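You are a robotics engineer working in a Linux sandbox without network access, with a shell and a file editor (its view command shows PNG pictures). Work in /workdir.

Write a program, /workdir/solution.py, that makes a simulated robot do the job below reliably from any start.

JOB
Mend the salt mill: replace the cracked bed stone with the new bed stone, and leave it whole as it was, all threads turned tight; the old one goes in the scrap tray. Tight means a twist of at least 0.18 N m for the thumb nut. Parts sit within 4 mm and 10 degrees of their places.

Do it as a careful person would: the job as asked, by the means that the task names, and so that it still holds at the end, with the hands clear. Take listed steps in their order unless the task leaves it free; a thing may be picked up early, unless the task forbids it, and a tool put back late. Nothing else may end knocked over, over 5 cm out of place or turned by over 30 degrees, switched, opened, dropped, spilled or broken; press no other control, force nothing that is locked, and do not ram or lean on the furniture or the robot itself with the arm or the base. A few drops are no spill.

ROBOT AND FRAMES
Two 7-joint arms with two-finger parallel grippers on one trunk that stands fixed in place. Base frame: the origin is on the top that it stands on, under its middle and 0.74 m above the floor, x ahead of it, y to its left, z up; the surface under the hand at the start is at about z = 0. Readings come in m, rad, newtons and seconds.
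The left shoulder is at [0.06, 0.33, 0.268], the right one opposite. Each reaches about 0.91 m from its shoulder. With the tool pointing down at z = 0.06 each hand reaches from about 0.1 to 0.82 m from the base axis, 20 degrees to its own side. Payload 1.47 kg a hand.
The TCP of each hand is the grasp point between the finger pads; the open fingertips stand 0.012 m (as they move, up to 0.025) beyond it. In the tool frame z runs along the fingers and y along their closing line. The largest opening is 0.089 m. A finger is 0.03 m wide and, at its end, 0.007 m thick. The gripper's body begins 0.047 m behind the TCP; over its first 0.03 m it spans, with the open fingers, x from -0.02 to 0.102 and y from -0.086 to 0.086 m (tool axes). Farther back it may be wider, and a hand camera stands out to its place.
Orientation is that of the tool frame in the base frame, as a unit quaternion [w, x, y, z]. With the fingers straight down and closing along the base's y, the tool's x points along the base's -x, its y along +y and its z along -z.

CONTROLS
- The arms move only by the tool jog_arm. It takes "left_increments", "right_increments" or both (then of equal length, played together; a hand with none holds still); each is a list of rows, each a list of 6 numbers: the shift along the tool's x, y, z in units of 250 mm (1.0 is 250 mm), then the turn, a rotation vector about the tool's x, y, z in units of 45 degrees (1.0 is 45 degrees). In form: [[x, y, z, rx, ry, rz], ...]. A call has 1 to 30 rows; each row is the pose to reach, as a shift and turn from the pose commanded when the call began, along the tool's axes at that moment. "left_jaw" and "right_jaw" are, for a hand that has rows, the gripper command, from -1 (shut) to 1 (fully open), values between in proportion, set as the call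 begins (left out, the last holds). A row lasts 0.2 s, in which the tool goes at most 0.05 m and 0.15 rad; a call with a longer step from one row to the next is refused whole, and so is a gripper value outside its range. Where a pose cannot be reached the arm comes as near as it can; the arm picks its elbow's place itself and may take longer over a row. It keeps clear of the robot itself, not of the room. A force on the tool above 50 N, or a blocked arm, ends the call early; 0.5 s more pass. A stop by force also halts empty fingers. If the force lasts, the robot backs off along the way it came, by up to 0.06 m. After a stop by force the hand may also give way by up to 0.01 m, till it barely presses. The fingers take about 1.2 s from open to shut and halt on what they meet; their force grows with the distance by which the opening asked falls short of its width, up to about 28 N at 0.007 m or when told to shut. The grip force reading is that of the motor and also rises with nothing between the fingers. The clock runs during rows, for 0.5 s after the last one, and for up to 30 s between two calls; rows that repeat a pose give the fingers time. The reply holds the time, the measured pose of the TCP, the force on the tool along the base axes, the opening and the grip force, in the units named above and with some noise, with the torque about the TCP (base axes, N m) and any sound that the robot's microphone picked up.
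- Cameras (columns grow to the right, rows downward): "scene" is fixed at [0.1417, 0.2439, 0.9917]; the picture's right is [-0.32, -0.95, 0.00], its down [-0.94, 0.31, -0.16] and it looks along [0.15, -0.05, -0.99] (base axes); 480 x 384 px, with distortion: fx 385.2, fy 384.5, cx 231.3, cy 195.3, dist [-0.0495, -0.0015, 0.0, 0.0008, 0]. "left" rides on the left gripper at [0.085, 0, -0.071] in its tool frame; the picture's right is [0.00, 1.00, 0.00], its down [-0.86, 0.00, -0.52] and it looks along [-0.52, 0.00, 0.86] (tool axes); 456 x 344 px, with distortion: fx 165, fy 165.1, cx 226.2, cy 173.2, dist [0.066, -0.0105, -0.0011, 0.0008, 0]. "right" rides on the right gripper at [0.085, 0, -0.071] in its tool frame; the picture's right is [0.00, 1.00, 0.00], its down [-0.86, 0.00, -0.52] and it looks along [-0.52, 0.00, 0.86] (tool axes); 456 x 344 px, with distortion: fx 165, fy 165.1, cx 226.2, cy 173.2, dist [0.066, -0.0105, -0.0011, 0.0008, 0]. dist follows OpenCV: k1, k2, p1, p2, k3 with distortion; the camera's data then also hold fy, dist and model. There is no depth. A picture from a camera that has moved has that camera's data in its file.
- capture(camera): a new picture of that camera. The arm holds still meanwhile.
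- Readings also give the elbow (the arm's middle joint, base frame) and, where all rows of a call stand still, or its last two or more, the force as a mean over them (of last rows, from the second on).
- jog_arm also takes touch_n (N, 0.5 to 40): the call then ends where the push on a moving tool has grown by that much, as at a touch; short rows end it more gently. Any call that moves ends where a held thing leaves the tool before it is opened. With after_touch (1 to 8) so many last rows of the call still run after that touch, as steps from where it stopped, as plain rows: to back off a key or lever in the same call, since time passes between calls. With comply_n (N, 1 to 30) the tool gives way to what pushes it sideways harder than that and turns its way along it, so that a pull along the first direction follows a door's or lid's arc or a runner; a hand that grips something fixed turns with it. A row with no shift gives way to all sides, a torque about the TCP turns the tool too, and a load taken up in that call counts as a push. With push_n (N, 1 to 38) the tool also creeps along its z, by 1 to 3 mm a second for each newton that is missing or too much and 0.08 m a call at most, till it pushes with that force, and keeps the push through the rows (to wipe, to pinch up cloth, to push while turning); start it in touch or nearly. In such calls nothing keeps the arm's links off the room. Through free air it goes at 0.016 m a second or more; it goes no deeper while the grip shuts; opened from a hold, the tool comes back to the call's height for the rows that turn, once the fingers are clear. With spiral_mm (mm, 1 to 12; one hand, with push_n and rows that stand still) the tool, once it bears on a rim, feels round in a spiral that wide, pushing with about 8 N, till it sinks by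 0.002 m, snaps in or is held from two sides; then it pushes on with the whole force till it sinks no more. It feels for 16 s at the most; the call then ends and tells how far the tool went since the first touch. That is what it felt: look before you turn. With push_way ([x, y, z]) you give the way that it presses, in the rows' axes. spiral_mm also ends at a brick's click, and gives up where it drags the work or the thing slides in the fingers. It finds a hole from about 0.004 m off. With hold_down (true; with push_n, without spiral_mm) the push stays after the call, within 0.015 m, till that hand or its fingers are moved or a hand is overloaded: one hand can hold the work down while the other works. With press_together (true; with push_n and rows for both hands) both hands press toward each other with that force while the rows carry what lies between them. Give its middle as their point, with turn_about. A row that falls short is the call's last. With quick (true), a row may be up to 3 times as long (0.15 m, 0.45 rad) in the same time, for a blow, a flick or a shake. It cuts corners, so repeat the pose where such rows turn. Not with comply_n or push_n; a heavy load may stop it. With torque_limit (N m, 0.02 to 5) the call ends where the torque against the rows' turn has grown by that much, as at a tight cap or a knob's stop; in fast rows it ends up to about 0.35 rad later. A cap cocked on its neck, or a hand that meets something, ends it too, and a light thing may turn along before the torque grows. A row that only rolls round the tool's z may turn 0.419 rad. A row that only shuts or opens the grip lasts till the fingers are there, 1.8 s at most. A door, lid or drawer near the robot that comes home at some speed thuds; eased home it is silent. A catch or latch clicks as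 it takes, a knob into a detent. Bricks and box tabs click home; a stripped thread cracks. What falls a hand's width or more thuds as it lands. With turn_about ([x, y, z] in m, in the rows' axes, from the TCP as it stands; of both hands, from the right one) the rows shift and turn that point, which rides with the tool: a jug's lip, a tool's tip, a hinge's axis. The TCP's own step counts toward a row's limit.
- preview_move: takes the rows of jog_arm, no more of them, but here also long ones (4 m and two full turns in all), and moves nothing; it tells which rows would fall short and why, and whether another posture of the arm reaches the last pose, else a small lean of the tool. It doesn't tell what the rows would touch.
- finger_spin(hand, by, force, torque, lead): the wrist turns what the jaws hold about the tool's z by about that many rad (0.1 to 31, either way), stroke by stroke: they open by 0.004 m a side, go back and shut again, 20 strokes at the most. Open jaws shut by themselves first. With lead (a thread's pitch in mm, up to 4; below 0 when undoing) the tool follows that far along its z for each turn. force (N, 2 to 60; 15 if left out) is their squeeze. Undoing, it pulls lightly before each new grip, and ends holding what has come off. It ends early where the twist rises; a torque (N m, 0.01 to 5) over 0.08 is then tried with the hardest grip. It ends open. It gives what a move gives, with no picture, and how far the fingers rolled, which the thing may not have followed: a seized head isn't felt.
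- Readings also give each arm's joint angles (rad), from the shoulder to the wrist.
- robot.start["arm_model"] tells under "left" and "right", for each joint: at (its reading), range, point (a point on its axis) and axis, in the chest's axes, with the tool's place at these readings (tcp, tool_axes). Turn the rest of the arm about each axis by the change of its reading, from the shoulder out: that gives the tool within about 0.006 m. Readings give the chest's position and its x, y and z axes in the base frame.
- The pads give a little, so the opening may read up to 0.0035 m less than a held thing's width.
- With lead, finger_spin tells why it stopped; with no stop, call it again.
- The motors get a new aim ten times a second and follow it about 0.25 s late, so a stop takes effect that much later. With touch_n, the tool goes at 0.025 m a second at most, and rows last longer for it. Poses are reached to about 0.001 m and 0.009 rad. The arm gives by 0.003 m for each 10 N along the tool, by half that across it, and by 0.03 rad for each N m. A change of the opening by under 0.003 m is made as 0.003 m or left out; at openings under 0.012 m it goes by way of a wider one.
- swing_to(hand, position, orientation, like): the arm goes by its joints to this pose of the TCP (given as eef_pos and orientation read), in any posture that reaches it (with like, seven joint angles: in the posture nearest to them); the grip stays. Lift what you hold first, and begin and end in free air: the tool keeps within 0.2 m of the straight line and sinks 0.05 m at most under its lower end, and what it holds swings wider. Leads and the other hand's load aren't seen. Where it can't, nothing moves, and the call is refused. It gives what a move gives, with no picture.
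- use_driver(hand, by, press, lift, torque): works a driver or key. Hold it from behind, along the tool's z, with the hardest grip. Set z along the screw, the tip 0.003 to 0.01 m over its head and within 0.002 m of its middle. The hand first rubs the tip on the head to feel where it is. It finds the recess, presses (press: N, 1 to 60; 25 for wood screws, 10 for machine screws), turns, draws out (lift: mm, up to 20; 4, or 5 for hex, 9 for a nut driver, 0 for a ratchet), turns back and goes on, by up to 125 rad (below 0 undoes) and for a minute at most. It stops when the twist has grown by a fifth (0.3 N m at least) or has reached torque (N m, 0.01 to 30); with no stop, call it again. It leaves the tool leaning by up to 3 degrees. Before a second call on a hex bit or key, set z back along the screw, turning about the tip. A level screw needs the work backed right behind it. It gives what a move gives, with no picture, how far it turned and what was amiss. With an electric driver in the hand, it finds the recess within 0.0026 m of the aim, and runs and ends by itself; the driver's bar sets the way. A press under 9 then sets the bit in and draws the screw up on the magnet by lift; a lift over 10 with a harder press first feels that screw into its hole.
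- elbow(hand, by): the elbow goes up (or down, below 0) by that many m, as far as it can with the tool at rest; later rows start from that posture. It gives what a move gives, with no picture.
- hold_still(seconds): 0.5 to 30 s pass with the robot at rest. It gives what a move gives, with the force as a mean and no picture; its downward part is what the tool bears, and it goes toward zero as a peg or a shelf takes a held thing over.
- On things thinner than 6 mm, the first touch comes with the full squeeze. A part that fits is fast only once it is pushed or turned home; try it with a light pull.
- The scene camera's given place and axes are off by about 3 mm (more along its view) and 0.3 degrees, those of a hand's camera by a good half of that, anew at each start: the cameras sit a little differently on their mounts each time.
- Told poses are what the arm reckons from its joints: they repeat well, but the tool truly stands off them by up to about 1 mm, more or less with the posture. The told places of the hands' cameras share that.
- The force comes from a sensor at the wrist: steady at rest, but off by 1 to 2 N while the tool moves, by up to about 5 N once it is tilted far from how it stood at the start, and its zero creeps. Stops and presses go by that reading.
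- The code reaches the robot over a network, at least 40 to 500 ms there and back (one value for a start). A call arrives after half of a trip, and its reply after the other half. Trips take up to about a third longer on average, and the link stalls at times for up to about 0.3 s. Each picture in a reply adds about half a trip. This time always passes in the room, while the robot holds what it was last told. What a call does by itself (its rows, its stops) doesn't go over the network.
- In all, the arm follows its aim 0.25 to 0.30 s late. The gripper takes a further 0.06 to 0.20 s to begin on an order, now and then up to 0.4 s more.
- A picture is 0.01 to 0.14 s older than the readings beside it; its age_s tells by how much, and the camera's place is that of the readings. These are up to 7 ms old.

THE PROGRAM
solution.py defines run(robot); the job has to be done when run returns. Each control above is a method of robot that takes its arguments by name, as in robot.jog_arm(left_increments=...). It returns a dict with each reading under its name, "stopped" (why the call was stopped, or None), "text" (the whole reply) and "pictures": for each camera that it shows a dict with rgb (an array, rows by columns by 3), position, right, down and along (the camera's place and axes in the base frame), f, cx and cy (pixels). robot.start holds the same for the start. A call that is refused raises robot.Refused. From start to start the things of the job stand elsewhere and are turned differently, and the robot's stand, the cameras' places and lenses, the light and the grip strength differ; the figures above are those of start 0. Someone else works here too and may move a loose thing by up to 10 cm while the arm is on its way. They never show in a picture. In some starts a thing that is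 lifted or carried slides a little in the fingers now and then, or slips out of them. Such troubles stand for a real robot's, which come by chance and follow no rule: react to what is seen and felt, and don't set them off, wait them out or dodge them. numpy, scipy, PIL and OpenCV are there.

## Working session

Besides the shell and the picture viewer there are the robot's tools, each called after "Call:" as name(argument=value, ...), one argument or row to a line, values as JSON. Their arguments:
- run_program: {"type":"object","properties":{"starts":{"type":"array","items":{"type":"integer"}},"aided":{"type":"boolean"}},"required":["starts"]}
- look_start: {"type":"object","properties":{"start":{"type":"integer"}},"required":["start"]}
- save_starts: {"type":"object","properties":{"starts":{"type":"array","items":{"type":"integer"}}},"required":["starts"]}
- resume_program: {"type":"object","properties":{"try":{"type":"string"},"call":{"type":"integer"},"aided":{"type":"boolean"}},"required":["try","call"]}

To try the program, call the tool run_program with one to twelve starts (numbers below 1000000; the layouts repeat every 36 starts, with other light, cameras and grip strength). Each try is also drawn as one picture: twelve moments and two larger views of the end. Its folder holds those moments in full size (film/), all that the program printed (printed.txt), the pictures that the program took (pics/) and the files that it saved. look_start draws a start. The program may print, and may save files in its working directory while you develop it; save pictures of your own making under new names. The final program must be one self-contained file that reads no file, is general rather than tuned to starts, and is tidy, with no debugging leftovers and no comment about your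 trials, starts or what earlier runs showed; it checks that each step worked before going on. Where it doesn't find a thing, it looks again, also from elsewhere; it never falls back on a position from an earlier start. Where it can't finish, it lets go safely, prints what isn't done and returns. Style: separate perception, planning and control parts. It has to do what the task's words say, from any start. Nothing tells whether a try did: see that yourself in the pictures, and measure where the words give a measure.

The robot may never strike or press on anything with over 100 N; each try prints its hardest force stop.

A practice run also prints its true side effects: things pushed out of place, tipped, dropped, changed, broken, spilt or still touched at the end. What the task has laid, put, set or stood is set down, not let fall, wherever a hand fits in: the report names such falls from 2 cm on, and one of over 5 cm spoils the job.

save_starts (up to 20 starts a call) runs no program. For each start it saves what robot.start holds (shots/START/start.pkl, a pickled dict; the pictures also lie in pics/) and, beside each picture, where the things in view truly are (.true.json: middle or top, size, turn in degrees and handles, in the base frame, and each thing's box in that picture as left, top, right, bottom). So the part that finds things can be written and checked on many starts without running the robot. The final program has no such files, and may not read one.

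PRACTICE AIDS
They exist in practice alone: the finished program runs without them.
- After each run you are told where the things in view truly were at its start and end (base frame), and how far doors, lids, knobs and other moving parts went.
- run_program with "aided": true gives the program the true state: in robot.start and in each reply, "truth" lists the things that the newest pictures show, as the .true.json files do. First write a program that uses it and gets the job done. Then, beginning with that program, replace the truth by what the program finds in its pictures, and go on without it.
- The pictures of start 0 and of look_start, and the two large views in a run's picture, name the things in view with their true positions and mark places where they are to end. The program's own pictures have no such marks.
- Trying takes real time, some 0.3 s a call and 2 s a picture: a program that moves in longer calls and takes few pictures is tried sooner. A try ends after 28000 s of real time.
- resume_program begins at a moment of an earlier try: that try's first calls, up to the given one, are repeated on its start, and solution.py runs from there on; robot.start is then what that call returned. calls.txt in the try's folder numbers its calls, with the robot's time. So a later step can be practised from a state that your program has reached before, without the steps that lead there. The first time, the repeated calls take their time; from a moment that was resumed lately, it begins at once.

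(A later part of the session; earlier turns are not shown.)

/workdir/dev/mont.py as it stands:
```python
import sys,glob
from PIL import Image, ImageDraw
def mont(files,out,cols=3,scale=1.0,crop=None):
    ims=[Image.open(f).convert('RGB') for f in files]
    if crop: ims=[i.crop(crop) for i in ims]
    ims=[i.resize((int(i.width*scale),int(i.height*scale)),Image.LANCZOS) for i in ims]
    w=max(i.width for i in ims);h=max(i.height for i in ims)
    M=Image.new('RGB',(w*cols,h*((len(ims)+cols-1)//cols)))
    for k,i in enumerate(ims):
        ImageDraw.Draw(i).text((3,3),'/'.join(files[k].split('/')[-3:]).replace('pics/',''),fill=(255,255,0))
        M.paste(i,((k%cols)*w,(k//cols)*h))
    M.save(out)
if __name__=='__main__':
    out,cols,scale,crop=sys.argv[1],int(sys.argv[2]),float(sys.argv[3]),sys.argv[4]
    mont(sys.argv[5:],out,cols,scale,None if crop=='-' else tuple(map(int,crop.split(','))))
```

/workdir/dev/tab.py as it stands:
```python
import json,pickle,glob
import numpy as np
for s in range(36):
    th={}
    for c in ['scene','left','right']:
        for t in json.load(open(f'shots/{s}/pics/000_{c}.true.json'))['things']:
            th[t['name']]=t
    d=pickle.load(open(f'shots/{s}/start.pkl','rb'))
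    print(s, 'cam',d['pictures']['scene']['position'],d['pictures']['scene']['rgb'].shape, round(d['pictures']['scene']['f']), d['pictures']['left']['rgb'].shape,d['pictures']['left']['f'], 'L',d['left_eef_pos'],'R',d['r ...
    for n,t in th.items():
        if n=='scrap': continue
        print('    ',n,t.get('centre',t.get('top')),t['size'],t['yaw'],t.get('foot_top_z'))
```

```bash
cd /workdir; cat dev/e2.py; python3 dev/tab.py; cat shots/33/pics/*scene*.true.json | head -150
```

```text
K="left joints allow a turn about the tool's z of"
def roll(L,ang,dz=0,step=0.41,**kw):
    n=int(np.ceil(abs(ang)/step))
    L.jog([[0,0,dz*k/n/0.25,0,0,ang*k/n/(np.pi/4)] for k in range(1,n+1)],**kw)
    st(L,f'roll {ang:.2f}'); print('         ',L.last['left_joint angles'],L.last.get(K))
def run(robot):
    L=Arm(robot,'left')
    Y=-np.pi/2; R=down(Y)
    L.grip(0.03); L.move([0.34,0.32,0.2],R); trn(robot,'crank')
    R=down(-np.pi/4)
    L.move([0.221,0.2,0.2],R,jaw=0); L.move([0.221,0.2,0.06],R); L.move([0.221,0.2,0.0277],R,step=0.01,hold=1); L.grip(0); st(L)
    L.move([0.221,0.2,0.2],R); R=down(np.radians(-25)); swing(L,[0.34,0.35,0.2],R)
    L.move([0.3415,0.351,0.15],R,step=0.02); st(L); trn(robot,'nut')
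    L.move([0.3415,0.351,0.13],R,step=0.003,touch_n=3); st(L,'down')
    L.jog([[0]*6]*3,push_n=5,spiral_mm=4); st(L,'spiral'); trn(robot,'nut')
    L.jog([[0]*6]*3,push_n=3); st(L,'push')
    for k in range(9):
        roll(L,5.4,0.00086,torque_limit=0.1); trn(robot,'nut')
        if L.last['stopped']: break
        L.grip(0.035); roll(L,-5.4); L.grip(0.02); st(L,'gripped')
0 cam [0.1417 0.2439 0.9917] (384, 480, 3) 385 (344, 456, 3) 165.0 L [0.3298, 0.3238, 0.4084] R [0.3888, 0.0429, 0.3332] [-0.0, 0.0, 0.268]
     new bed stone [0.17, 0.072, 0.01] [0.056, 0.056, 0.02] -97.0 [0.0, 0.02]
     runner stone [0.417, 0.219, 0.056] [0.055, 0.055, 0.02] -135.0 [0.046, 0.066]
     wooden hopper [0.417, 0.219, 0.057] [0.077, 0.077, 0.061] -135.0 [0.026, 0.087]
     mill crank [0.393, 0.195, 0.106] [0.093, 0.024, 0.036] -135.0 [0.088, 0.124]
     thumb nut [0.417, 0.219, 0.108] [0.028, 0.028, 0.016] -135.0 [0.1, 0.116]
     leaflet [0.574, -0.007, 0.133] [0.42, 0.193, 0.265] -129.0 [0.0, 0.265]
     scrap tray [0.356, 0.077, 0.01] [0.12, 0.12, 0.02] 46.0 [0.0, 0.02]
1 cam [ 0.7319 -0.6395  0.3511] (384, 480, 3) 497 (344, 456, 3) 165.0 L [0.3786, 0.0986, 0.3103] R [0.3287, -0.2122, 0.3545] [0.0001, -0.0001, 0.268]
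     new bed stone [0.145, 0.036, 0.01] [0.056, 0.056, 0.02] 16.0 [0.0, 0.02]
     wooden hopper [0.11, -0.1, 0.057] [0.077, 0.077, 0.061] 90.0 [0.026, 0.087]
     mill crank [0.11, -0.065, 0.106] [0.093, 0.024, 0.036] 90.0 [0.088, 0.124]
     thumb nut [0.11, -0.1, 0.108] [0.028, 0.028, 0.016] 90.0 [0.1, 0.116]
     scrap tray [0.255, 0.224, 0.01] [0.12, 0.12, 0.02] 110.0 [0.0, 0.02]
2 cam [0.1822 0.9611 0.5952] (384, 480, 3) 501 (344, 456, 3) 165.0 L [0.3454, 0.5328, 0.3719] R [0.3861, 0.0663, 0.335] [0.0001, 0.0, 0.2681]
     new bed stone [0.325, 0.189, 0.01] [0.056, 0.056, 0.02] 166.0 [0.0, 0.02]
     runner stone [0.34, 0.35, 0.056] [0.055, 0.055, 0.02] -90.0 [0.046, 0.066]
     wooden hopper [0.34, 0.35, 0.057] [0.077, 0.077, 0.061] -90.0 [0.026, 0.087]
     mill crank [0.34, 0.315, 0.106] [0.093, 0.024, 0.036] -90.0 [0.088, 0.124]
     thumb nut [0.34, 0.35, 0.108] [0.028, 0.028, 0.016] -90.0 [0.1, 0.116]
     leaflet [0.58, 0.2, 0.133] [0.42, 0.193, 0.265] -104.0 [0.0, 0.265]
     scrap tray [0.225, 0.016, 0.01] [0.12, 0.12, 0.02] -83.0 [0.0, 0.02]
     salt crock [0.62, 0.62, 0.059] [0.116, 0.116, 0.118] -90.0 [0.0, 0.118]
3 cam [ 0.0177 -0.1354  0.9803] (384, 480, 3) 339 (344, 456, 3) 165.0 L [0.3515, 0.4448, 0.3636] R [0.3894, 0.042, 0.3242] [-0.0001, -0.0001, 0.268]
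     new bed stone [0.161, 0.079, 0.01] [0.056, 0.056, 0.02] -58.0 [0.0, 0.02]
     runner stone [0.24, 0.25, 0.056] [0.055, 0.055, 0.02] -90.0 [0.046, 0.066]
     wooden hopper [0.24, 0.25, 0.057] [0.077, 0.077, 0.061] -90.0 [0.026, 0.087]
     mill crank [0.24, 0.215, 0.106] [0.093, 0.024, 0.036] -90.0 [0.088, 0.124]
     thumb nut [0.24, 0.25, 0.108] [0.028, 0.028, 0.016] -90.0 [0.1, 0.116]
     leaflet [0.535, 0.201, 0.133] [0.42, 0.193, 0.265] -88.0 [0.0, 0.265]
     salt crock [0.52, 0.52, 0.059] [0.116, 0.116, 0.118] -90.0 [0.0, 0.118]
     scrap tray [0.222, -0.104, 0.01] [0.12, 0.12, 0.02] -91.0 [0.0, 0.02]
4 cam [-0.2791 -0.3925  0.7035] (384, 480, 3) 410 (344, 456, 3) 165.0 L [0.0687, 0.7307, 0.3273] R [0.3182, 0.0365, 0.3657] [-0.0, -0.0001, 0.2681]
     new bed stone [0.266, 0.203, 0.01] [0.056, 0.056, 0.02] -80.0 [0.0, 0.02]
     runner stone [0.24, 0.35, 0.056] [0.055, 0.055, 0.02] -90.0 [0.046, 0.066]
     wooden hopper [0.24, 0.35, 0.057] [0.077, 0.077, 0.061] -90.0 [0.026, 0.087]
     mill crank [0.24, 0.315, 0.106] [0.093, 0.024, 0.036] -90.0 [0.088, 0.124]
     thumb nut [0.24, 0.35, 0.108] [0.028, 0.028, 0.016] -90.0 [0.1, 0.116]
     leaflet [0.5, 0.202, 0.133] [0.42, 0.193, 0.265] -79.0 [0.0, 0.265]
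     scrap tray [0.198, -0.1, 0.01] [0.12, 0.12, 0.02] -61.0 [0.0, 0.02]
5 cam [-0.1031  0.1643  1.3501] (384, 480, 3) 501 (344, 456, 3) 165.0 L [0.3451, 0.4901, 0.357] R [0.3918, 0.0154, 0.3927] [0.0, -0.0, 0.268]
     new bed stone [0.192, 0.111, 0.01] [0.056, 0.056, 0.02] 15.0 [0.0, 0.02]
     runner stone [0.34, 0.25, 0.056] [0.055, 0.055, 0.02] -90.0 [0.046, 0.066]
     wooden hopper [0.34, 0.25, 0.057] [0.077, 0.077, 0.061] -90.0 [0.026, 0.087]
     mill crank [0.34, 0.215, 0.106] [0.093, 0.024, 0.036] -90.0 [0.088, 0.124]
     thumb nut [0.34, 0.25, 0.108] [0.028, 0.028, 0.016] -90.0 [0.1, 0.116]
     leaflet [0.581, 0.049, 0.133] [0.42, 0.193, 0.265] -103.0 [0.0, 0.265]
     scrap tray [0.334, -0.03, 0.01] [0.12, 0.12, 0.02] -97.0 [0.0, 0.02]
     salt crock [0.62, 0.52, 0.059] [0.116, 0.116, 0.118] -90.0 [0.0, 0.118]
6 cam [0.0225 0.2561 1.0627] (384, 480, 3) 462 (344, 456, 3) 165.0 L [0.3884, 0.5295, 0.3071] R [0.4627, 0.0142, 0.3545] [-0.0001, -0.0001, 0.268]
     new bed stone [0.239, 0.147, 0.01] [0.056, 0.056, 0.02] 146.0 [0.0, 0.02]
     runner stone [0.34, 0.25, 0.056] [0.055, 0.055, 0.02] -90.0 [0.046, 0.066]
     wooden hopper [0.34, 0.25, 0.057] [0.077, 0.077, 0.061] -90.0 [0.026, 0.087]
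     mill crank [0.34, 0.215, 0.106] [0.093, 0.024, 0.036] -90.0 [0.088, 0.124]
     thumb nut [0.34, 0.25, 0.108] [0.028, 0.028, 0.016] -90.0 [0.1, 0.116]
     salt crock [0.62, 0.52, 0.059] [0.116, 0.116, 0.118] -90.0 [0.0, 0.118]
     leaflet [0.604, 0.213, 0.133] [0.42, 0.193, 0.265] -97.0 [0.0, 0.265]
     scrap tray [0.421, -0.146, 0.01] [0.12, 0.12, 0.02] -117.0 [0.0, 0.02]
7 cam [-0.0661 -0.0204  0.971 ] (384, 480, 3) 501 (344, 456, 3) 165.0 L [0.3645, 0.3965, 0.3535] R [0.389, 0.0421, 0.3102] [0.0, -0.0, 0.2681]
     new bed stone [0.178, -0.047, 0.01] [0.056, 0.056, 0.02] -81.0 [0.0, 0.02]
     runner stone [0.29, 0.25, 0.056] [0.055, 0.055, 0.02] -90.0 [0.046, 0.066]
     wooden hopper [0.29, 0.25, 0.057] [0.077, 0.077, 0.061] -90.0 [0.026, 0.087]
     mill crank [0.29, 0.215, 0.106] [0.093, 0.024, 0.036] -90.0 [0.088, 0.124]
     thumb nut [0.29, 0.25, 0.108] [0.028, 0.028, 0.016] -90.0 [0.1, 0.116]
     leaflet [0.549, -0.008, 0.133] [0.42, 0.193, 0.265] -104.0 [0.0, 0.265]
     scrap tray [0.314, -0.053, 0.01] [0.12, 0.12, 0.02] -95.0 [0.0, 0.02]
     salt crock [0.57, 0.52, 0.059] [0.116, 0.116, 0.118] -90.0 [0.0, 0.118]
8 cam [-0.0092  0.2352  0.974 ] (384, 480, 3) 501 (344, 456, 3) 165.0 L [0.3811, 0.4056, 0.3219] R [0.389, 0.0454, 0.3502] [0.0001, -0.0001, 0.268]
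     new bed stone [0.164, 0.149, 0.01] [0.056, 0.056, 0.02] 104.0 [0.0, 0.02]
     runner stone [0.417, 0.219, 0.056] [0.055, 0.055, 0.02] -135.0 [0.046, 0.066]
     wooden hopper [0.417, 0.219, 0.057] [0.077, 0.077, 0.061] -135.0 [0.026, 0.087]
     mill crank [0.393, 0.195, 0.106] [0.093, 0.024, 0.036] -135.0 [0.088, 0.124]
     thumb nut [0.417, 0.219, 0.108] [0.028, 0.028, 0.016] -135.0 [0.1, 0.116]
     leaflet [0.547, -0.026, 0.133] [0.42, 0.193, 0.265] -149.0 [0.0, 0.265]
     scrap tray [0.316, 0.115, 0.01] [0.12, 0.12, 0.02] 137.0 [0.0, 0.02]
9 cam [-0.1421 -0.4043  0.683 ] (384, 480, 3) 501 (344, 456, 3) 165.0 L [0.3687, 0.4557, 0.3376] R [0.3918, 0.0068, 0.3748] [-0.0001, -0.0001, 0.268]
     new bed stone [0.321, 0.2, 0.01] [0.056, 0.056, 0.02] -67.0 [0.0, 0.02]
     runner stone [0.34, 0.35, 0.056] [0.055, 0.055, 0.02] -90.0 [0.046, 0.066]
     wooden hopper [0.34, 0.35, 0.057] [0.077, 0.077, 0.061] -90.0 [0.026, 0.087]
     mill crank [0.34, 0.315, 0.106] [0.093, 0.024, 0.036] -90.0 [0.088, 0.124]
     thumb nut [0.34, 0.35, 0.108] [0.028, 0.028, 0.016] -90.0 [0.1, 0.116]
     leaflet [0.513, 0.309, 0.133] [0.42, 0.193, 0.265] -95.0 [0.0, 0.265]
     scrap tray [0.247, -0.016, 0.01] [0.12, 0.12, 0.02] -101.0 [0.0, 0.02]
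     salt crock [0.62, 0.62, 0.059] [0.116, 0.116, 0.118] -90.0 [0.0, 0.118]
10 cam [0.2041 0.3195 1.0121] (384, 480, 3) 501 (344, 456, 3) 165.0 L [0.3852, 0.378, 0.3454] R [0.3169, 0.0462, 0.3693] [-0.0002, 0.0, 0.268]
     new bed stone [0.178, 0.114, 0.01] [0.056, 0.056, 0.02] -85.0 [0.0, 0.02]
     runner stone [0.417, 0.219, 0.056] [0.055, 0.055, 0.02] -135.0 [0.046, 0.066]
     wooden hopper [0.417, 0.219, 0.057] [0.077, 0.077, 0.061] -135.0 [0.026, 0.087]
     mill crank [0.393, 0.195, 0.106] [0.093, 0.024, 0.036] -135.0 [0.088, 0.124]
     thumb nut [0.417, 0.219, 0.108] [0.028, 0.028, 0.016] -135.0 [0.1, 0.116]
     scrap tray [0.315, 0.043, 0.01] [0.12, 0.12, 0.02] 156.0 [0.0, 0.02]
     leaflet [0.559, -0.036, 0.133] [0.42, 0.193, 0.265] -141.0 [0.0, 0.265]
11 cam [-0.5748 -0.0115  1.0851] (384, 480, 3) 501 (344, 456, 3) 165.0 L [0.3715, 0.1249, 0.3348] R [0.4336, -0.33, 0.3571] [-0.0001, -0.0001, 0.268]
     new bed stone [0.168, -0.262, 0.01] [0.056, 0.056, 0.02] 1.0 [0.0, 0.02]
     wooden hopper [0.134, 0.064, 0.057] [0.077, 0.077, 0.061] -45.0 [0.026, 0.087]
     mill crank [0.159, 0.039, 0.106] [0.093, 0.024, 0.036] -45.0 [0.088, 0.124]
     thumb nut [0.134, 0.064, 0.108] [0.028, 0.028, 0.016] -45.0 [0.1, 0.116]
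     leaflet [0.463, 0.109, 0.133] [0.42, 0.193, 0.265] -40.0 [0.0, 0.265]
     scrap tray [0.266, -0.096, 0.01] [0.12, 0.12, 0.02] 27.0 [0.0, 0.02]
12 cam [ 0.0263 -0.0454  1.004 ] (384, 480, 3) 391 (344, 456, 3) 165.0 L [0.3615, 0.4686, 0.3323] R [0.4613, 0.029, 0.3406] [-0.0001, -0.0002, 0.268]
     new bed stone [0.155, 0.083, 0.01] [0.056, 0.056, 0.02] -120.0 [0.0, 0.02]
     runner stone [0.24, 0.25, 0.056] [0.055, 0.055, 0.02] -90.0 [0.046, 0.066]
     wooden hopper [0.24, 0.25, 0.057] [0.077, 0.077, 0.061] -90.0 [0.026, 0.087]
     mill crank [0.24, 0.215, 0.106] [0.093, 0.024, 0.036] -90.0 [0.088, 0.124]
     thumb nut [0.24, 0.25, 0.108] [0.028, 0.028, 0.016] -90.0 [0.1, 0.116]
     leaflet [0.521, 0.098, 0.133] [0.42, 0.193, 0.265] -85.0 [0.0, 0.265]
     salt crock [0.52, 0.52, 0.059] [0.116, 0.116, 0.118] -90.0 [0.0, 0.118]
13 cam [-0.0106 -0.1112  0.9306] (384, 480, 3) 373 (344, 456, 3) 165.0 L [0.3399, 0.3766, 0.3475] R [0.3164, 0.0516, 0.3784] [-0.0001, -0.0002, 0.2679]
     new bed stone [0.255, 0.176, 0.01] [0.056, 0.056, 0.02] -27.0 [0.0, 0.02]
     runner stone [0.29, 0.3, 0.056] [0.055, 0.055, 0.02] -90.0 [0.046, 0.066]
     wooden hopper [0.29, 0.3, 0.057] [0.077, 0.077, 0.061] -90.0 [0.026, 0.087]
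     mill crank [0.29, 0.265, 0.106] [0.093, 0.024, 0.036] -90.0 [0.088, 0.124]
     thumb nut [0.29, 0.3, 0.108] [0.028, 0.028, 0.016] -90.0 [0.1, 0.116]
     leaflet [0.514, 0.137, 0.133] [0.42, 0.193, 0.265] -94.0 [0.0, 0.265]
     scrap tray [0.191, -0.038, 0.01] [0.12, 0.12, 0.02] -103.0 [0.0, 0.02]
     salt crock [0.57, 0.57, 0.059] [0.116, 0.116, 0.118] -90.0 [0.0, 0.118]
14 cam [-0.0489 -0.0188  0.9835] (384, 480, 3) 461 (344, 456, 3) 165.0 L [0.4057, 0.4026, 0.3298] R [0.4628, 0.0084, 0.3705] [0.0, -0.0001, 0.2681]
     new bed stone [0.281, -0.062, 0.01] [0.056, 0.056, 0.02] -158.0 [0.0, 0.02]
     runner stone [0.34, 0.25, 0.056] [0.055, 0.055, 0.02] -90.0 [0.046, 0.066]
     wooden hopper [0.34, 0.25, 0.057] [0.077, 0.077, 0.061] -90.0 [0.026, 0.087]
     mill crank [0.34, 0.215, 0.106] [0.093, 0.024, 0.036] -90.0 [0.088, 0.124]
     thumb nut [0.34, 0.25, 0.108] [0.028, 0.028, 0.016] -90.0 [0.1, 0.116]
     leaflet [0.512, 0.045, 0.133] [0.42, 0.193, 0.265] -89.0 [0.0, 0.265]
     salt crock [0.62, 0.52, 0.059] [0.116, 0.116, 0.118] -90.0 [0.0, 0.118]
     scrap tray [0.321, -0.182, 0.01] [0.12, 0.12, 0.02] -89.0 [0.0, 0.02]
15 cam [-0.1542  0.0843  1.3413] (384, 480, 3) 501 (344, 456, 3) 165.0 L [0.4443, 0.4869, 0.4039] R [0.3861, 0.0673, 0.3453] [-0.0, 0.0001, 0.2679]
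     new bed stone [0.25, 0.203, 0.01] [0.056, 0.056, 0.02] -13.0 [0.0, 0.02]
     runner stone [0.34, 0.3, 0.056] [0.055, 0.055, 0.02] -90.0 [0.046, 0.066]
     wooden hopper [0.34, 0.3, 0.057] [0.077, 0.077, 0.061] -90.0 [0.026, 0.087]
     mill crank [0.34, 0.265, 0.106] [0.093, 0.024, 0.036] -90.0 [0.088, 0.124]
     thumb nut [0.34, 0.3, 0.108] [0.028, 0.028, 0.016] -90.0 [0.1, 0.116]
     scrap tray [0.34, -0.027, 0.01] [0.12, 0.12, 0.02] -105.0 [0.0, 0.02]
     leaflet [0.578, 0.238, 0.133] [0.42, 0.193, 0.265] -93.0 [0.0, 0.265]
     salt crock [0.62, 0.57, 0.059] [0.116, 0.116, 0.118] -90.0 [0.0, 0.118]
16 cam [-0.0308 -0.2438  1.0376] (384, 480, 3) 361 (344, 456, 3) 165.0 L [0.4624, 0.0205, 0.3267] R [0.3526, -0.3001, 0.3511] [0.0001, -0.0, 0.2678]
     new bed stone [0.069, -0.09, 0.01] [0.056, 0.056, 0.02] 153.0 [0.0, 0.02]
     runner stone [0.19, 0.0, 0.056] [0.055, 0.055, 0.02] -90.0 [0.046, 0.066]
     wooden hopper [0.19, 0.0, 0.057] [0.077, 0.077, 0.061] -90.0 [0.026, 0.087]
     mill crank [0.19, -0.035, 0.106] [0.093, 0.024, 0.036] -90.0 [0.088, 0.124]
     thumb nut [0.19, 0.0, 0.108] [0.028, 0.028, 0.016] -90.0 [0.1, 0.116]
     leaflet [0.496, -0.274, 0.133] [0.42, 0.193, 0.265] -89.0 [0.0, 0.265]
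     salt crock [0.47, 0.27, 0.059] [0.116, 0.116, 0.118] -90.0 [0.0, 0.118]
     scrap tray [0.206, -0.207, 0.01] [0.12, 0.12, 0.02] 17.0 [0.0, 0.02]
     herb crock [0.47, -0.57, 0.059] [0.116, 0.116, 0.118] -90.0 [0.0, 0.118]
17 cam [-0.0552  0.1136  1.0899] (384, 480, 3) 438 (344, 456, 3) 165.0 L [0.3621, 0.5085, 0.3988] R [0.3189, 0.0343, 0.3731] [0.0, -0.0001, 0.2677]
     new bed stone [0.192, 0.066, 0.01] [0.056, 0.056, 0.02] 125.0 [0.0, 0.02]
     runner stone [0.29, 0.25, 0.056] [0.055, 0.055, 0.02] -90.0 [0.046, 0.066]
     wooden hopper [0.29, 0.25, 0.057] [0.077, 0.077, 0.061] -90.0 [0.026, 0.087]
     mill crank [0.29, 0.215, 0.106] [0.093, 0.024, 0.036] -90.0 [0.088, 0.124]
     thumb nut [0.29, 0.25, 0.108] [0.028, 0.028, 0.016] -90.0 [0.1, 0.116]
     leaflet [0.48, 0.191, 0.133] [0.42, 0.193, 0.265] -80.0 [0.0, 0.265]
     salt crock [0.57, 0.52, 0.059] [0.116, 0.116, 0.118] -90.0 [0.0, 0.118]
     scrap tray [0.338, -0.172, 0.01] [0.12, 0.12, 0.02] -107.0 [0.0, 0.02]
18 cam [0.1443 0.165  1.0132] (384, 480, 3) 428 (344, 456, 3) 165.0 L [0.3518, 0.5353, 0.357] R [0.3906, 0.0298, 0.3174] [0.0002, -0.0, 0.268]
     new bed stone [0.456, 0.105, 0.01] [0.056, 0.056, 0.02] 54.0 [0.0, 0.02]
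     runner stone [0.34, 0.3, 0.056] [0.055, 0.055, 0.02] -90.0 [0.046, 0.066]
     wooden hopper [0.34, 0.3, 0.057] [0.077, 0.077, 0.061] -90.0 [0.026, 0.087]
     mill crank [0.34, 0.265, 0.106] [0.093, 0.024, 0.036] -90.0 [0.088, 0.124]
     thumb nut [0.34, 0.3, 0.108] [0.028, 0.028, 0.016] -90.0 [0.1, 0.116]
     scrap tray [0.281, 0.017, 0.01] [0.12, 0.12, 0.02] -105.0 [0.0, 0.02]
     leaflet [0.635, 0.264, 0.133] [0.42, 0.193, 0.265] -85.0 [0.0, 0.265]
     salt crock [0.62, 0.57, 0.059] [0.116, 0.116, 0.118] -90.0 [0.0, 0.118]
19 cam [0.0617 0.2671 1.0158] (384, 480, 3) 461 (344, 456, 3) 165.0 L [0.3636, 0.4527, 0.3566] R [0.3841, 0.0757, 0.3495] [-0.0001, -0.0001, 0.2681]
     new bed stone [0.213, 0.078, 0.01] [0.056, 0.056, 0.02] 8.0 [0.0, 0.02]
     runner stone [0.34, 0.25, 0.056] [0.055, 0.055, 0.02] -90.0 [0.046, 0.066]
     wooden hopper [0.34, 0.25, 0.057] [0.077, 0.077, 0.061] -90.0 [0.026, 0.087]
     mill crank [0.34, 0.215, 0.106] [0.093, 0.024, 0.036] -90.0 [0.088, 0.124]
     thumb nut [0.34, 0.25, 0.108] [0.028, 0.028, 0.016] -90.0 [0.1, 0.116]
     leaflet [0.576, 0.13, 0.133] [0.42, 0.193, 0.265] -92.0 [0.0, 0.265]
     salt crock [0.62, 0.52, 0.059] [0.116, 0.116, 0.118] -90.0 [0.0, 0.118]
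     scrap tray [0.22, -0.111, 0.01] [0.12, 0.12, 0.02] 4.0 [0.0, 0.02]
20 cam [0.0739 0.2668 1.0182] (384, 480, 3) 501 (344, 456, 3) 165.0 L [0.3527, 0.4014, 0.3406] R [0.3161, 0.0525, 0.4047] [0.0001, -0.0001, 0.2682]
     new bed stone [0.322, 0.027, 0.01] [0.056, 0.056, 0.02] -81.0 [0.0, 0.02]
     runner stone [0.417, 0.219, 0.056] [0.055, 0.055, 0.02] -135.0 [0.046, 0.066]
     wooden hopper [0.417, 0.219, 0.057] [0.077, 0.077, 0.061] -135.0 [0.026, 0.087]
     mill crank [0.393, 0.195, 0.106] [0.093, 0.024, 0.036] -135.0 [0.088, 0.124]
     thumb nut [0.417, 0.219, 0.108] [0.028, 0.028, 0.016] -135.0 [0.1, 0.116]
     leaflet [0.578, -0.006, 0.133] [0.42, 0.193, 0.265] -144.0 [0.0, 0.265]
     scrap tray [0.19, 0.193, 0.01] [0.12, 0.12, 0.02] -84.0 [0.0, 0.02]
21 cam [0.0475 0.2102 0.9571] (384, 480, 3) 428 (344, 456, 3) 165.0 L [0.3316, 0.3233, 0.4061] R [0.4619, -0.0289, 0.3305] [-0.0, 0.0, 0.268]
     new bed stone [0.431, 0.066, 0.01] [0.056, 0.056, 0.02] -168.0 [0.0, 0.02]
     runner stone [0.34, 0.25, 0.056] [0.055, 0.055, 0.02] -90.0 [0.046, 0.066]
     wooden hopper [0.34, 0.25, 0.057] [0.077, 0.077, 0.061] -90.0 [0.026, 0.087]
     mill crank [0.34, 0.215, 0.106] [0.093, 0.024, 0.036] -90.0 [0.088, 0.124]
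     thumb nut [0.34, 0.25, 0.108] [0.028, 0.028, 0.016] -90.0 [0.1, 0.116]
     leaflet [0.628, 0.054, 0.133] [0.42, 0.193, 0.265] -89.0 [0.0, 0.265]
     scrap tray [0.4, -0.185, 0.01] [0.12, 0.12, 0.02] -115.0 [0.0, 0.02]
     herb crock [0.62, -0.32, 0.059] [0.116, 0.116, 0.118] -90.0 [0.0, 0.118]
22 cam [-0.1649  0.1086  1.0134] (384, 480, 3) 500 (344, 456, 3) 165.0 L [0.3377, 0.4597, 0.3428] R [0.386, 0.0661, 0.339] [-0.0001, 0.0, 0.2679]
     new bed stone [0.185, 0.162, 0.01] [0.056, 0.056, 0.02] 106.0 [0.0, 0.02]
     runner stone [0.34, 0.25, 0.056] [0.055, 0.055, 0.02] -90.0 [0.046, 0.066]
     wooden hopper [0.34, 0.25, 0.057] [0.077, 0.077, 0.061] -90.0 [0.026, 0.087]
     mill crank [0.34, 0.215, 0.106] [0.093, 0.024, 0.036] -90.0 [0.088, 0.124]
     thumb nut [0.34, 0.25, 0.108] [0.028, 0.028, 0.016] -90.0 [0.1, 0.116]
     leaflet [0.538, 0.232, 0.133] [0.42, 0.193, 0.265] -87.0 [0.0, 0.265]
     salt crock [0.62, 0.52, 0.059] [0.116, 0.116, 0.118] -90.0 [0.0, 0.118]
     scrap tray [0.341, -0.197, 0.01] [0.12, 0.12, 0.02] -70.0 [0.0, 0.02]
23 cam [ 0.0574 -0.1781  0.9901] (384, 480, 3) 501 (344, 456, 3) 165.0 L [0.3671, 0.137, 0.3657] R [0.3723, -0.1217, 0.3941] [0.0001, 0.0, 0.268]
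     new bed stone [0.319, -0.06, 0.01] [0.056, 0.056, 0.02] 61.0 [0.0, 0.02]
     runner stone [0.134, 0.064, 0.056] [0.055, 0.055, 0.02] -45.0 [0.046, 0.066]
     wooden hopper [0.134, 0.064, 0.057] [0.077, 0.077, 0.061] -45.0 [0.026, 0.087]
     mill crank [0.159, 0.039, 0.106] [0.093, 0.024, 0.036] -45.0 [0.088, 0.124]
     thumb nut [0.134, 0.064, 0.108] [0.028, 0.028, 0.016] -45.0 [0.1, 0.116]
     leaflet [0.5, 0.037, 0.133] [0.42, 0.193, 0.265] -51.0 [0.0, 0.265]
     scrap tray [0.271, -0.187, 0.01] [0.12, 0.12, 0.02] -40.0 [0.0, 0.02]
24 cam [-0.0153 -0.0058  0.9879] (384, 480, 3) 411 (344, 456, 3) 165.0 L [0.3885, 0.408, 0.3465] R [0.3831, 0.0784, 0.326] [-0.0, -0.0001, 0.2682]
     new bed stone [0.222, 0.278, 0.01] [0.056, 0.056, 0.02] -82.0 [0.0, 0.02]
     runner stone [0.34, 0.35, 0.056] [0.055, 0.055, 0.02] -90.0 [0.046, 0.066]
     wooden hopper [0.34, 0.35, 0.057] [0.077, 0.077, 0.061] -90.0 [0.026, 0.087]
     mill crank [0.34, 0.315, 0.106] [0.093, 0.024, 0.036] -90.0 [0.088, 0.124]
     thumb nut [0.34, 0.35, 0.108] [0.028, 0.028, 0.016] -90.0 [0.1, 0.116]
     leaflet [0.54, 0.087, 0.133] [0.42, 0.193, 0.265] -88.0 [0.0, 0.265]
     scrap tray [0.262, 0.005, 0.01] [0.12, 0.12, 0.02] -73.0 [0.0, 0.02]
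     salt crock [0.62, 0.62, 0.059] [0.116, 0.116, 0.118] -90.0 [0.0, 0.118]
25 cam [-0.0325  0.131   0.9599] (384, 480, 3) 464 (344, 456, 3) 165.0 L [0.3472, 0.4041, 0.3443] R [0.3169, 0.048, 0.3896] [0.0002, -0.0001, 0.268]
     new bed stone [0.331, 0.2, 0.01] [0.056, 0.056, 0.02] -177.0 [0.0, 0.02]
     runner stone [0.34, 0.35, 0.056] [0.055, 0.055, 0.02] -90.0 [0.046, 0.066]
     wooden hopper [0.34, 0.35, 0.057] [0.077, 0.077, 0.061] -90.0 [0.026, 0.087]
     mill crank [0.34, 0.315, 0.106] [0.093, 0.024, 0.036] -90.0 [0.088, 0.124]
     thumb nut [0.34, 0.35, 0.108] [0.028, 0.028, 0.016] -90.0 [0.1, 0.116]
     leaflet [0.552, 0.191, 0.133] [0.42, 0.193, 0.265] -76.0 [0.0, 0.265]
     scrap tray [0.249, -0.017, 0.01] [0.12, 0.12, 0.02] -74.0 [0.0, 0.02]
26 cam [-0.2682 -0.2978  0.7195] (384, 480, 3) 461 (344, 456, 3) 165.0 L [0.0684, 0.7306, 0.3639] R [0.317, 0.0447, 0.3943] [-0.0001, -0.0, 0.268]
     new bed stone [0.247, 0.179, 0.01] [0.056, 0.056, 0.02] -155.0 [0.0, 0.02]
     runner stone [0.24, 0.35, 0.056] [0.055, 0.055, 0.02] -90.0 [0.046, 0.066]
     wooden hopper [0.24, 0.35, 0.057] [0.077, 0.077, 0.061] -90.0 [0.026, 0.087]
     mill crank [0.24, 0.315, 0.106] [0.093, 0.024, 0.036] -90.0 [0.088, 0.124]
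     thumb nut [0.24, 0.35, 0.108] [0.028, 0.028, 0.016] -90.0 [0.1, 0.116]
     leaflet [0.531, 0.086, 0.133] [0.42, 0.193, 0.265] -89.0 [0.0, 0.265]
     scrap tray [0.226, 0.024, 0.01] [0.12, 0.12, 0.02] -91.0 [0.0, 0.02]
27 cam [ 0.0944 -0.2285  1.0197] (384, 480, 3) 500 (344, 456, 3) 165.0 L [0.3636, 0.1455, 0.3774] R [0.3272, -0.2142, 0.3788] [-0.0, 0.0001, 0.2678]
     new bed stone [0.316, -0.094, 0.01] [0.056, 0.056, 0.02] -98.0 [0.0, 0.02]
     runner stone [0.134, 0.064, 0.056] [0.055, 0.055, 0.02] -45.0 [0.046, 0.066]
     wooden hopper [0.134, 0.064, 0.057] [0.077, 0.077, 0.061] -45.0 [0.026, 0.087]
     mill crank [0.159, 0.039, 0.106] [0.093, 0.024, 0.036] -45.0 [0.088, 0.124]
     thumb nut [0.134, 0.064, 0.108] [0.028, 0.028, 0.016] -45.0 [0.1, 0.116]
     leaflet [0.507, 0.075, 0.133] [0.42, 0.193, 0.265] -41.0 [0.0, 0.265]
     scrap tray [0.381, -0.311, 0.01] [0.12, 0.12, 0.02] -12.0 [0.0, 0.02]
28 cam [ 0.0983 -0.364   0.9949] (384, 480, 3) 501 (344, 456, 3) 165.0 L [0.363, 0.1472, 0.3607] R [0.4339, -0.3296, 0.3606] [-0.0, -0.0001, 0.268]
     new bed stone [0.144, -0.171, 0.01] [0.056, 0.056, 0.02] 101.0 [0.0, 0.02]
     runner stone [0.134, 0.064, 0.056] [0.055, 0.055, 0.02] -45.0 [0.046, 0.066]
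     wooden hopper [0.134, 0.064, 0.057] [0.077, 0.077, 0.061] -45.0 [0.026, 0.087]
     mill crank [0.159, 0.039, 0.106] [0.093, 0.024, 0.036] -45.0 [0.088, 0.124]
     thumb nut [0.134, 0.064, 0.108] [0.028, 0.028, 0.016] -45.0 [0.1, 0.116]
     leaflet [0.504, 0.092, 0.133] [0.42, 0.193, 0.265] -45.0 [0.0, 0.265]
     scrap tray [0.35, -0.155, 0.01] [0.12, 0.12, 0.02] 164.0 [0.0, 0.02]
29 cam [-0.3349  1.0877  0.9055] (384, 480, 3) 501 (344, 456, 3) 165.0 L [0.3477, 0.5032, 0.3963] R [0.3849, 0.0718, 0.3083] [0.0, -0.0001, 0.2681]
     new bed stone [0.35, 0.244, 0.01] [0.056, 0.056, 0.02] 71.0 [0.0, 0.02]
     runner stone [0.24, 0.25, 0.056] [0.055, 0.055, 0.02] -90.0 [0.046, 0.066]
     wooden hopper [0.24, 0.25, 0.057] [0.077, 0.077, 0.061] -90.0 [0.026, 0.087]
     mill crank [0.24, 0.215, 0.106] [0.093, 0.024, 0.036] -90.0 [0.088, 0.124]
     thumb nut [0.24, 0.25, 0.108] [0.028, 0.028, 0.016] -90.0 [0.1, 0.116]
     leaflet [0.527, -0.02, 0.133] [0.42, 0.193, 0.265] -91.0 [0.0, 0.265]
     scrap tray [0.155, 0.079, 0.01] [0.12, 0.12, 0.02] -81.0 [0.0, 0.02]
     salt crock [0.52, 0.52, 0.059] [0.116, 0.116, 0.118] -90.0 [0.0, 0.118]
30 cam [-0.0542  0.1202  1.0734] (384, 480, 3) 393 (344, 456, 3) 165.0 L [0.3867, 0.5205, 0.3672] R [0.3849, 0.0667, 0.3232] [0.0002, 0.0001, 0.268]
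     new bed stone [0.137, 0.219, 0.01] [0.056, 0.056, 0.02] 166.0 [0.0, 0.02]
     runner stone [0.34, 0.3, 0.056] [0.055, 0.055, 0.02] -90.0 [0.046, 0.066]
     wooden hopper [0.34, 0.3, 0.057] [0.077, 0.077, 0.061] -90.0 [0.026, 0.087]
     mill crank [0.34, 0.265, 0.106] [0.093, 0.024, 0.036] -90.0 [0.088, 0.124]
     thumb nut [0.34, 0.3, 0.108] [0.028, 0.028, 0.016] -90.0 [0.1, 0.116]
     leaflet [0.569, 0.097, 0.133] [0.42, 0.193, 0.265] -82.0 [0.0, 0.265]
     scrap tray [0.172, 0.077, 0.01] [0.12, 0.12, 0.02] 138.0 [0.0, 0.02]
     salt crock [0.62, 0.57, 0.059] [0.116, 0.116, 0.118] -90.0 [0.0, 0.118]
31 cam [ 0.4245 -0.106   1.0596] (384, 480, 3) 501 (344, 456, 3) 165.0 L [0.3866, 0.0626, 0.2996] R [0.4335, -0.4222, 0.3326] [0.0001, -0.0001, 0.2681]
     new bed stone [0.042, 0.098, 0.01] [0.056, 0.056, 0.02] -64.0 [0.0, 0.02]
     runner stone [0.11, -0.1, 0.056] [0.055, 0.055, 0.02] 90.0 [0.046, 0.066]
     wooden hopper [0.11, -0.1, 0.057] [0.077, 0.077, 0.061] 90.0 [0.026, 0.087]
     mill crank [0.11, -0.065, 0.106] [0.093, 0.024, 0.036] 90.0 [0.088, 0.124]
     thumb nut [0.11, -0.1, 0.108] [0.028, 0.028, 0.016] 90.0 [0.1, 0.116]
     scrap tray [0.231, 0.107, 0.01] [0.12, 0.12, 0.02] 88.0 [0.0, 0.02]
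32 cam [-0.109  -0.2817  0.9222] (384, 480, 3) 353 (344, 456, 3) 165.0 L [0.4349, 0.4968, 0.374] R [0.4616, 0.0331, 0.3216] [-0.0001, -0.0, 0.2679]
     new bed stone [0.238, 0.108, 0.01] [0.056, 0.056, 0.02] 175.0 [0.0, 0.02]
     wooden hopper [0.24, 0.25, 0.057] [0.077, 0.077, 0.061] -90.0 [0.026, 0.087]
     mill crank [0.24, 0.215, 0.106] [0.093, 0.024, 0.036] -90.0 [0.088, 0.124]
     thumb nut [0.24, 0.25, 0.108] [0.028, 0.028, 0.016] -90.0 [0.1, 0.116]
     leaflet [0.531, 0.197, 0.133] [0.42, 0.193, 0.265] -88.0 [0.0, 0.265]
     salt crock [0.52, 0.52, 0.059] [0.116, 0.116, 0.118] -90.0 [0.0, 0.118]
     scrap tray [0.202, -0.111, 0.01] [0.12, 0.12, 0.02] -65.0 [0.0, 0.02]
     herb crock [0.52, -0.32, 0.059] [0.116, 0.116, 0.118] -90.0 [0.0, 0.118]
33 cam [-0.0023  0.305   1.0709] (384, 480, 3) 501 (344, 456, 3) 165.0 L [0.1858, 0.7101, 0.3809] R [0.3909, 0.0256, 0.3977] [-0.0002, -0.0, 0.268]
     new bed stone [0.368, 0.191, 0.01] [0.056, 0.056, 0.02] 87.0 [0.0, 0.02]
     runner stone [0.34, 0.35, 0.056] [0.055, 0.055, 0.02] -90.0 [0.046, 0.066]
     wooden hopper [0.34, 0.35, 0.057] [0.077, 0.077, 0.061] -90.0 [0.026, 0.087]
     mill crank [0.34, 0.315, 0.106] [0.093, 0.024, 0.036] -90.0 [0.088, 0.124]
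     thumb nut [0.34, 0.35, 0.108] [0.028, 0.028, 0.016] -90.0 [0.1, 0.116]
     scrap tray [0.287, -0.007, 0.01] [0.12, 0.12, 0.02] -60.0 [0.0, 0.02]
     leaflet [0.565, 0.251, 0.133] [0.42, 0.193, 0.265] -104.0 [0.0, 0.265]
34 cam [0.0176 0.1475 0.983 ] (384, 480, 3) 370 (344, 456, 3) 165.0 L [0.3975, 0.4707, 0.3969] R [0.4624, 0.005, 0.3124] [0.0, -0.0001, 0.2679]
     new bed stone [0.233, 0.002, 0.01] [0.056, 0.056, 0.02] -61.0 [0.0, 0.02]
     runner stone [0.417, 0.219, 0.056] [0.055, 0.055, 0.02] -135.0 [0.046, 0.066]
     wooden hopper [0.417, 0.219, 0.057] [0.077, 0.077, 0.061] -135.0 [0.026, 0.087]
     mill crank [0.393, 0.195, 0.106] [0.093, 0.024, 0.036] -135.0 [0.088, 0.124]
     thumb nut [0.417, 0.219, 0.108] [0.028, 0.028, 0.016] -135.0 [0.1, 0.116]
     leaflet [0.549, 0.04, 0.133] [0.42, 0.193, 0.265] -123.0 [0.0, 0.265]
35 cam [0.2821 0.4887 0.9676] (384, 480, 3) 501 (344, 456, 3) 165.0 L [0.3981, 0.5162, 0.3985] R [0.4622, 0.0268, 0.3519] [0.0001, 0.0001, 0.268]
     new bed stone [0.452, 0.126, 0.01] [0.056, 0.056, 0.02] 155.0 [0.0, 0.02]
     runner stone [0.417, 0.219, 0.056] [0.055, 0.055, 0.02] -135.0 [0.046, 0.066]
     wooden hopper [0.417, 0.219, 0.057] [0.077, 0.077, 0.061] -135.0 [0.026, 0.087]
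     mill crank [0.393, 0.195, 0.106] [0.093, 0.024, 0.036] -135.0 [0.088, 0.124]
     thumb nut [0.417, 0.219, 0.108] [0.028, 0.028, 0.016] -135.0 [0.1, 0.116]
     leaflet [0.563, -0.04, 0.133] [0.42, 0.193, 0.265] -135.0 [0.0, 0.265]
     scrap tray [0.281, 0.063, 0.01] [0.12, 0.12, 0.02] -78.0 [0.0, 0.02]
{"time_s": 0.0, "things": [{"name": "new bed stone", "centre": [0.368, 0.191, 0.01], "size": [0.056, 0.056, 0.02], "yaw": 87.0, "tilt": 0, "foot_top_z": [0.0, 0.02], "box": [213, 170, 238, 196]}, {"name": "runner stone", "centre": [0.34, 0.35, 0.056], "size": [0.055, 0.055, 0.02], "yaw": -90.0, "tilt": 0, "foot_top_z": [0.046, 0.066], "box": [151, 205, 163, 213]}, {"name": "wooden hopper", "centre": [0.34, 0.35, 0.057], "size": [0.077, 0.077, 0.061], "yaw": -90.0, "tilt": 0, "foot_top_z": [0.026, 0.087], "box": [139, 190, 178, 230]}, {"name": "mill crank", "centre": [0.34, 0.315, 0.106], "size": [0.093, 0.024, 0.036], "yaw": -90.0, "tilt": 0, "foot_top_z": [0.088, 0.124], "box": [151, 184, 194, 210]}, {"name": "thumb nut", "centre": [0.34, 0.35, 0.108], "size": [0.028, 0.028, 0.016], "yaw": -90.0, "tilt": 0, "foot_top_z": [0.1, 0.116], "box": [147, 194, 162, 209]}, {"name": "scrap", "top": [0.287, -0.007, 0.004], "size": [0.114, 0.114], "yaw": -60.0}, {"name": "scrap tray", "centre": [0.287, -0.007, 0.01], "size": [0.12, 0.12, 0.02], "yaw": -60.0, "tilt": 0, "foot_top_z": [0.0, 0.02], "box": [285, 155, 357, 225]}, {"name": "leaflet", "centre": [0.565, 0.251, 0.133], "size": [0.42, 0.193, 0.265], "yaw": -104.0, "tilt": 0, "foot_top_z": [0.0, 0.265], "box": [52, 22, 271, 159]}]}
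```

```bash
cd /workdir; python3 dev/mont.py dev/m0.png 4 0.9 - $(for i in 0 1 2 4 9 11 16 29 30 31 33 26; do ls shots/$i/pics/*scene.png; done)
```

```text
(no output)
```

View /workdir/dev/m0.png

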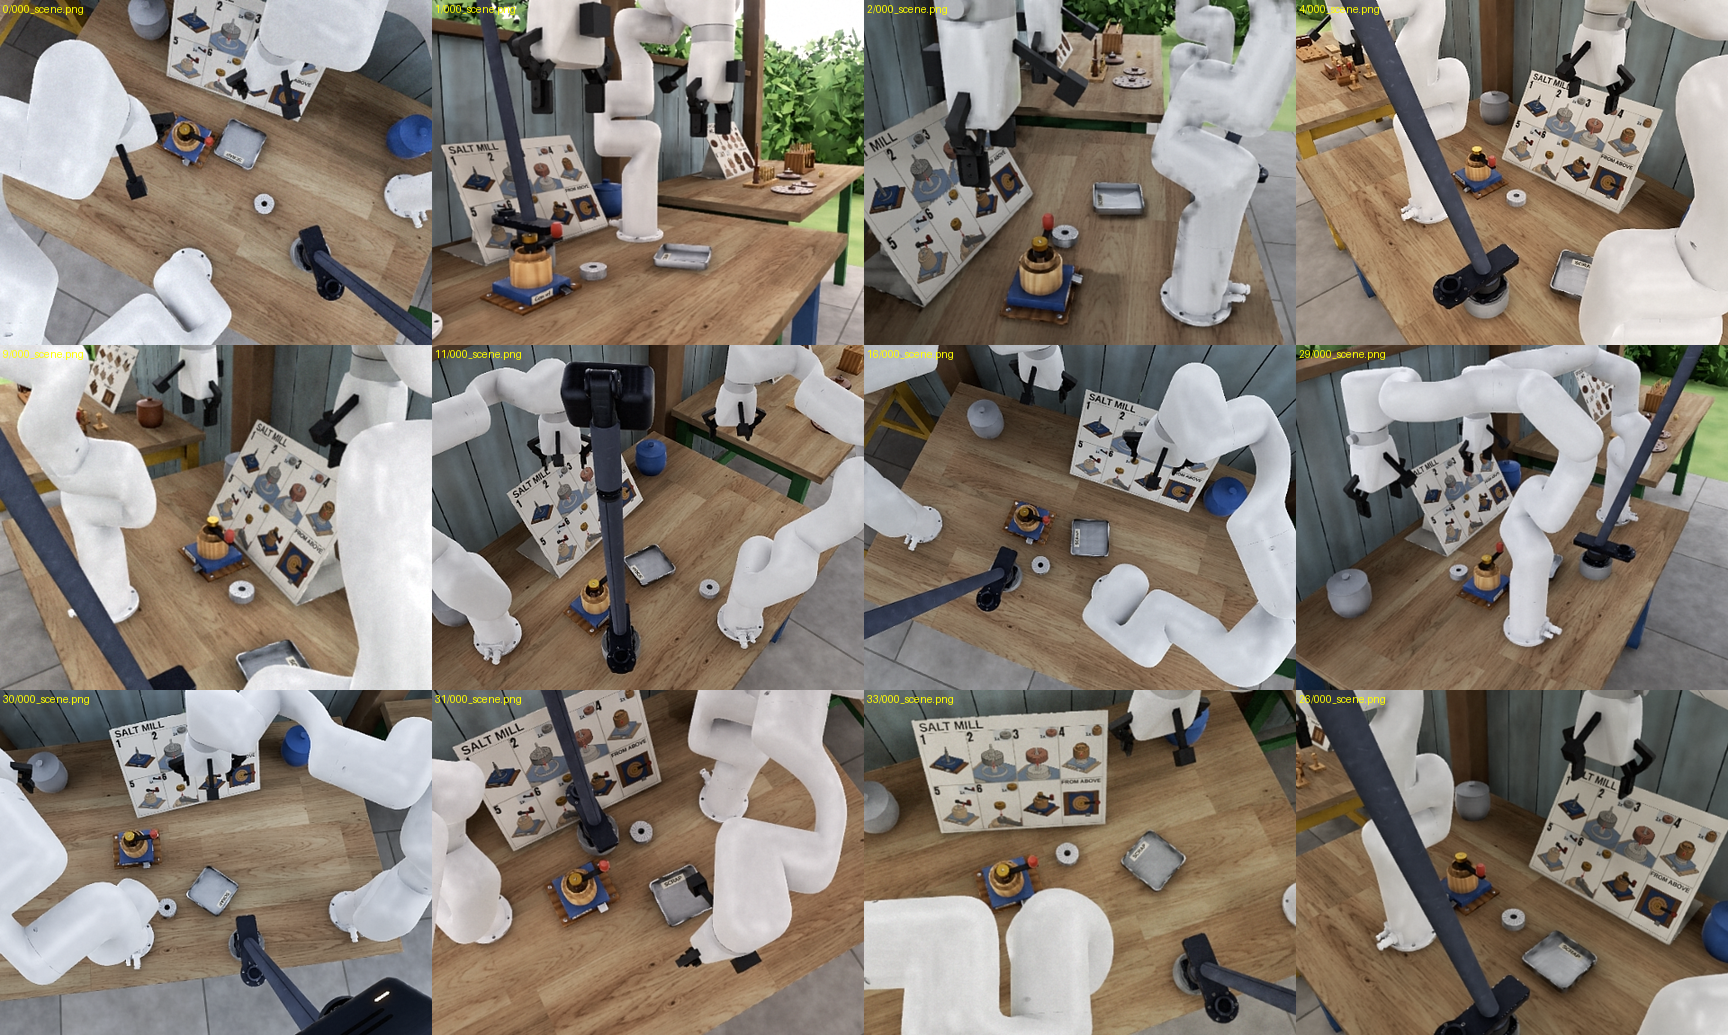

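```bash
cd /workdir; for r in runs/0*; do echo $r $(ls $r/pics/*.png | xargs -n1 basename | tr '\n' ' '); done; python3 dev/mont.py dev/m0.png 4 1.0 - $(for i in 0 1 2 4 9 11 16 29 30 31 33 26; do ls shots/$i/pics/*left.png; done)
```

```text
runs/003_start33 000_left.png 000_right.png 000_scene.png 002_left.png 004_left.png 007_left.png 009_left.png 011_left.png 014_left.png 016_left.png 020_left.png 022_left.png 025_left.png 027_left.png 029_left.png 032_left.png 034_left.png
runs/004_start33 000_left.png 000_right.png 000_scene.png 005_left.png 007_left.png 010_left.png 013_left.png 016_left.png 019_left.png
runs/005_start33 020_left.png 023_left.png 026_left.png 029_left.png 032_left.png 035_left.png 038_left.png
runs/006_start33 031_left.png 035_left.png 037_left.png 044_left.png 048_left.png 050_left.png 052_left.png 055_left.png 056_left.png
runs/007_start33 058_left.png 064_right.png 068_right.png
runs/008_start33 059_left.png 065_right.png 069_right.png
runs/009_start33
runs/010_start33 059_left.png 063_left.png 065_left.png 067_left.png 070_left.png 075_left.png 078_left.png 083_left.png 085_left.png 087_left.png 089_left.png 091_left.png
runs/011_start33 096_left.png 099_left.png 101_left.png 106_left.png 110_left.png 114_left.png 116_left.png 118_left.png 120_left.png 122_left.png 127_left.png
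runs/012_start33 133_left.png 135_left.png 142_left.png 144_left.png 149_left.png 152_left.png 154_left.png 156_left.png
runs/013_start33 158_left.png 161_left.png 163_left.png 165_left.png 170_left.png 174_left.png 177_left.png 180_left.png 182_left.png 184_left.png 186_left.png 188_left.png 190_left.png
runs/014_start33 179_left.png 186_left.png 188_left.png 191_left.png
runs/015_start33 192_left.png 217_left.png 219_left.png 239_left.png 244_left.png
runs/016_start33 245_left.png 254_left.png 267_left.png 274_left.png 278_left.png 281_left.png 285_left.png 290_left.png 294_left.png 299_left.png 301_left.png
runs/017_start33 303_left.png 306_left.png 314_left.png 317_left.png 321_left.png 326_left.png 331_left.png 337_left.png 342_left.png 347_left.png 353_left.pngls: cannot access 'runs/009_start33/pics/*.png': No such file or directory
basename: missing operand
Try 'basename --help' for more information.
```

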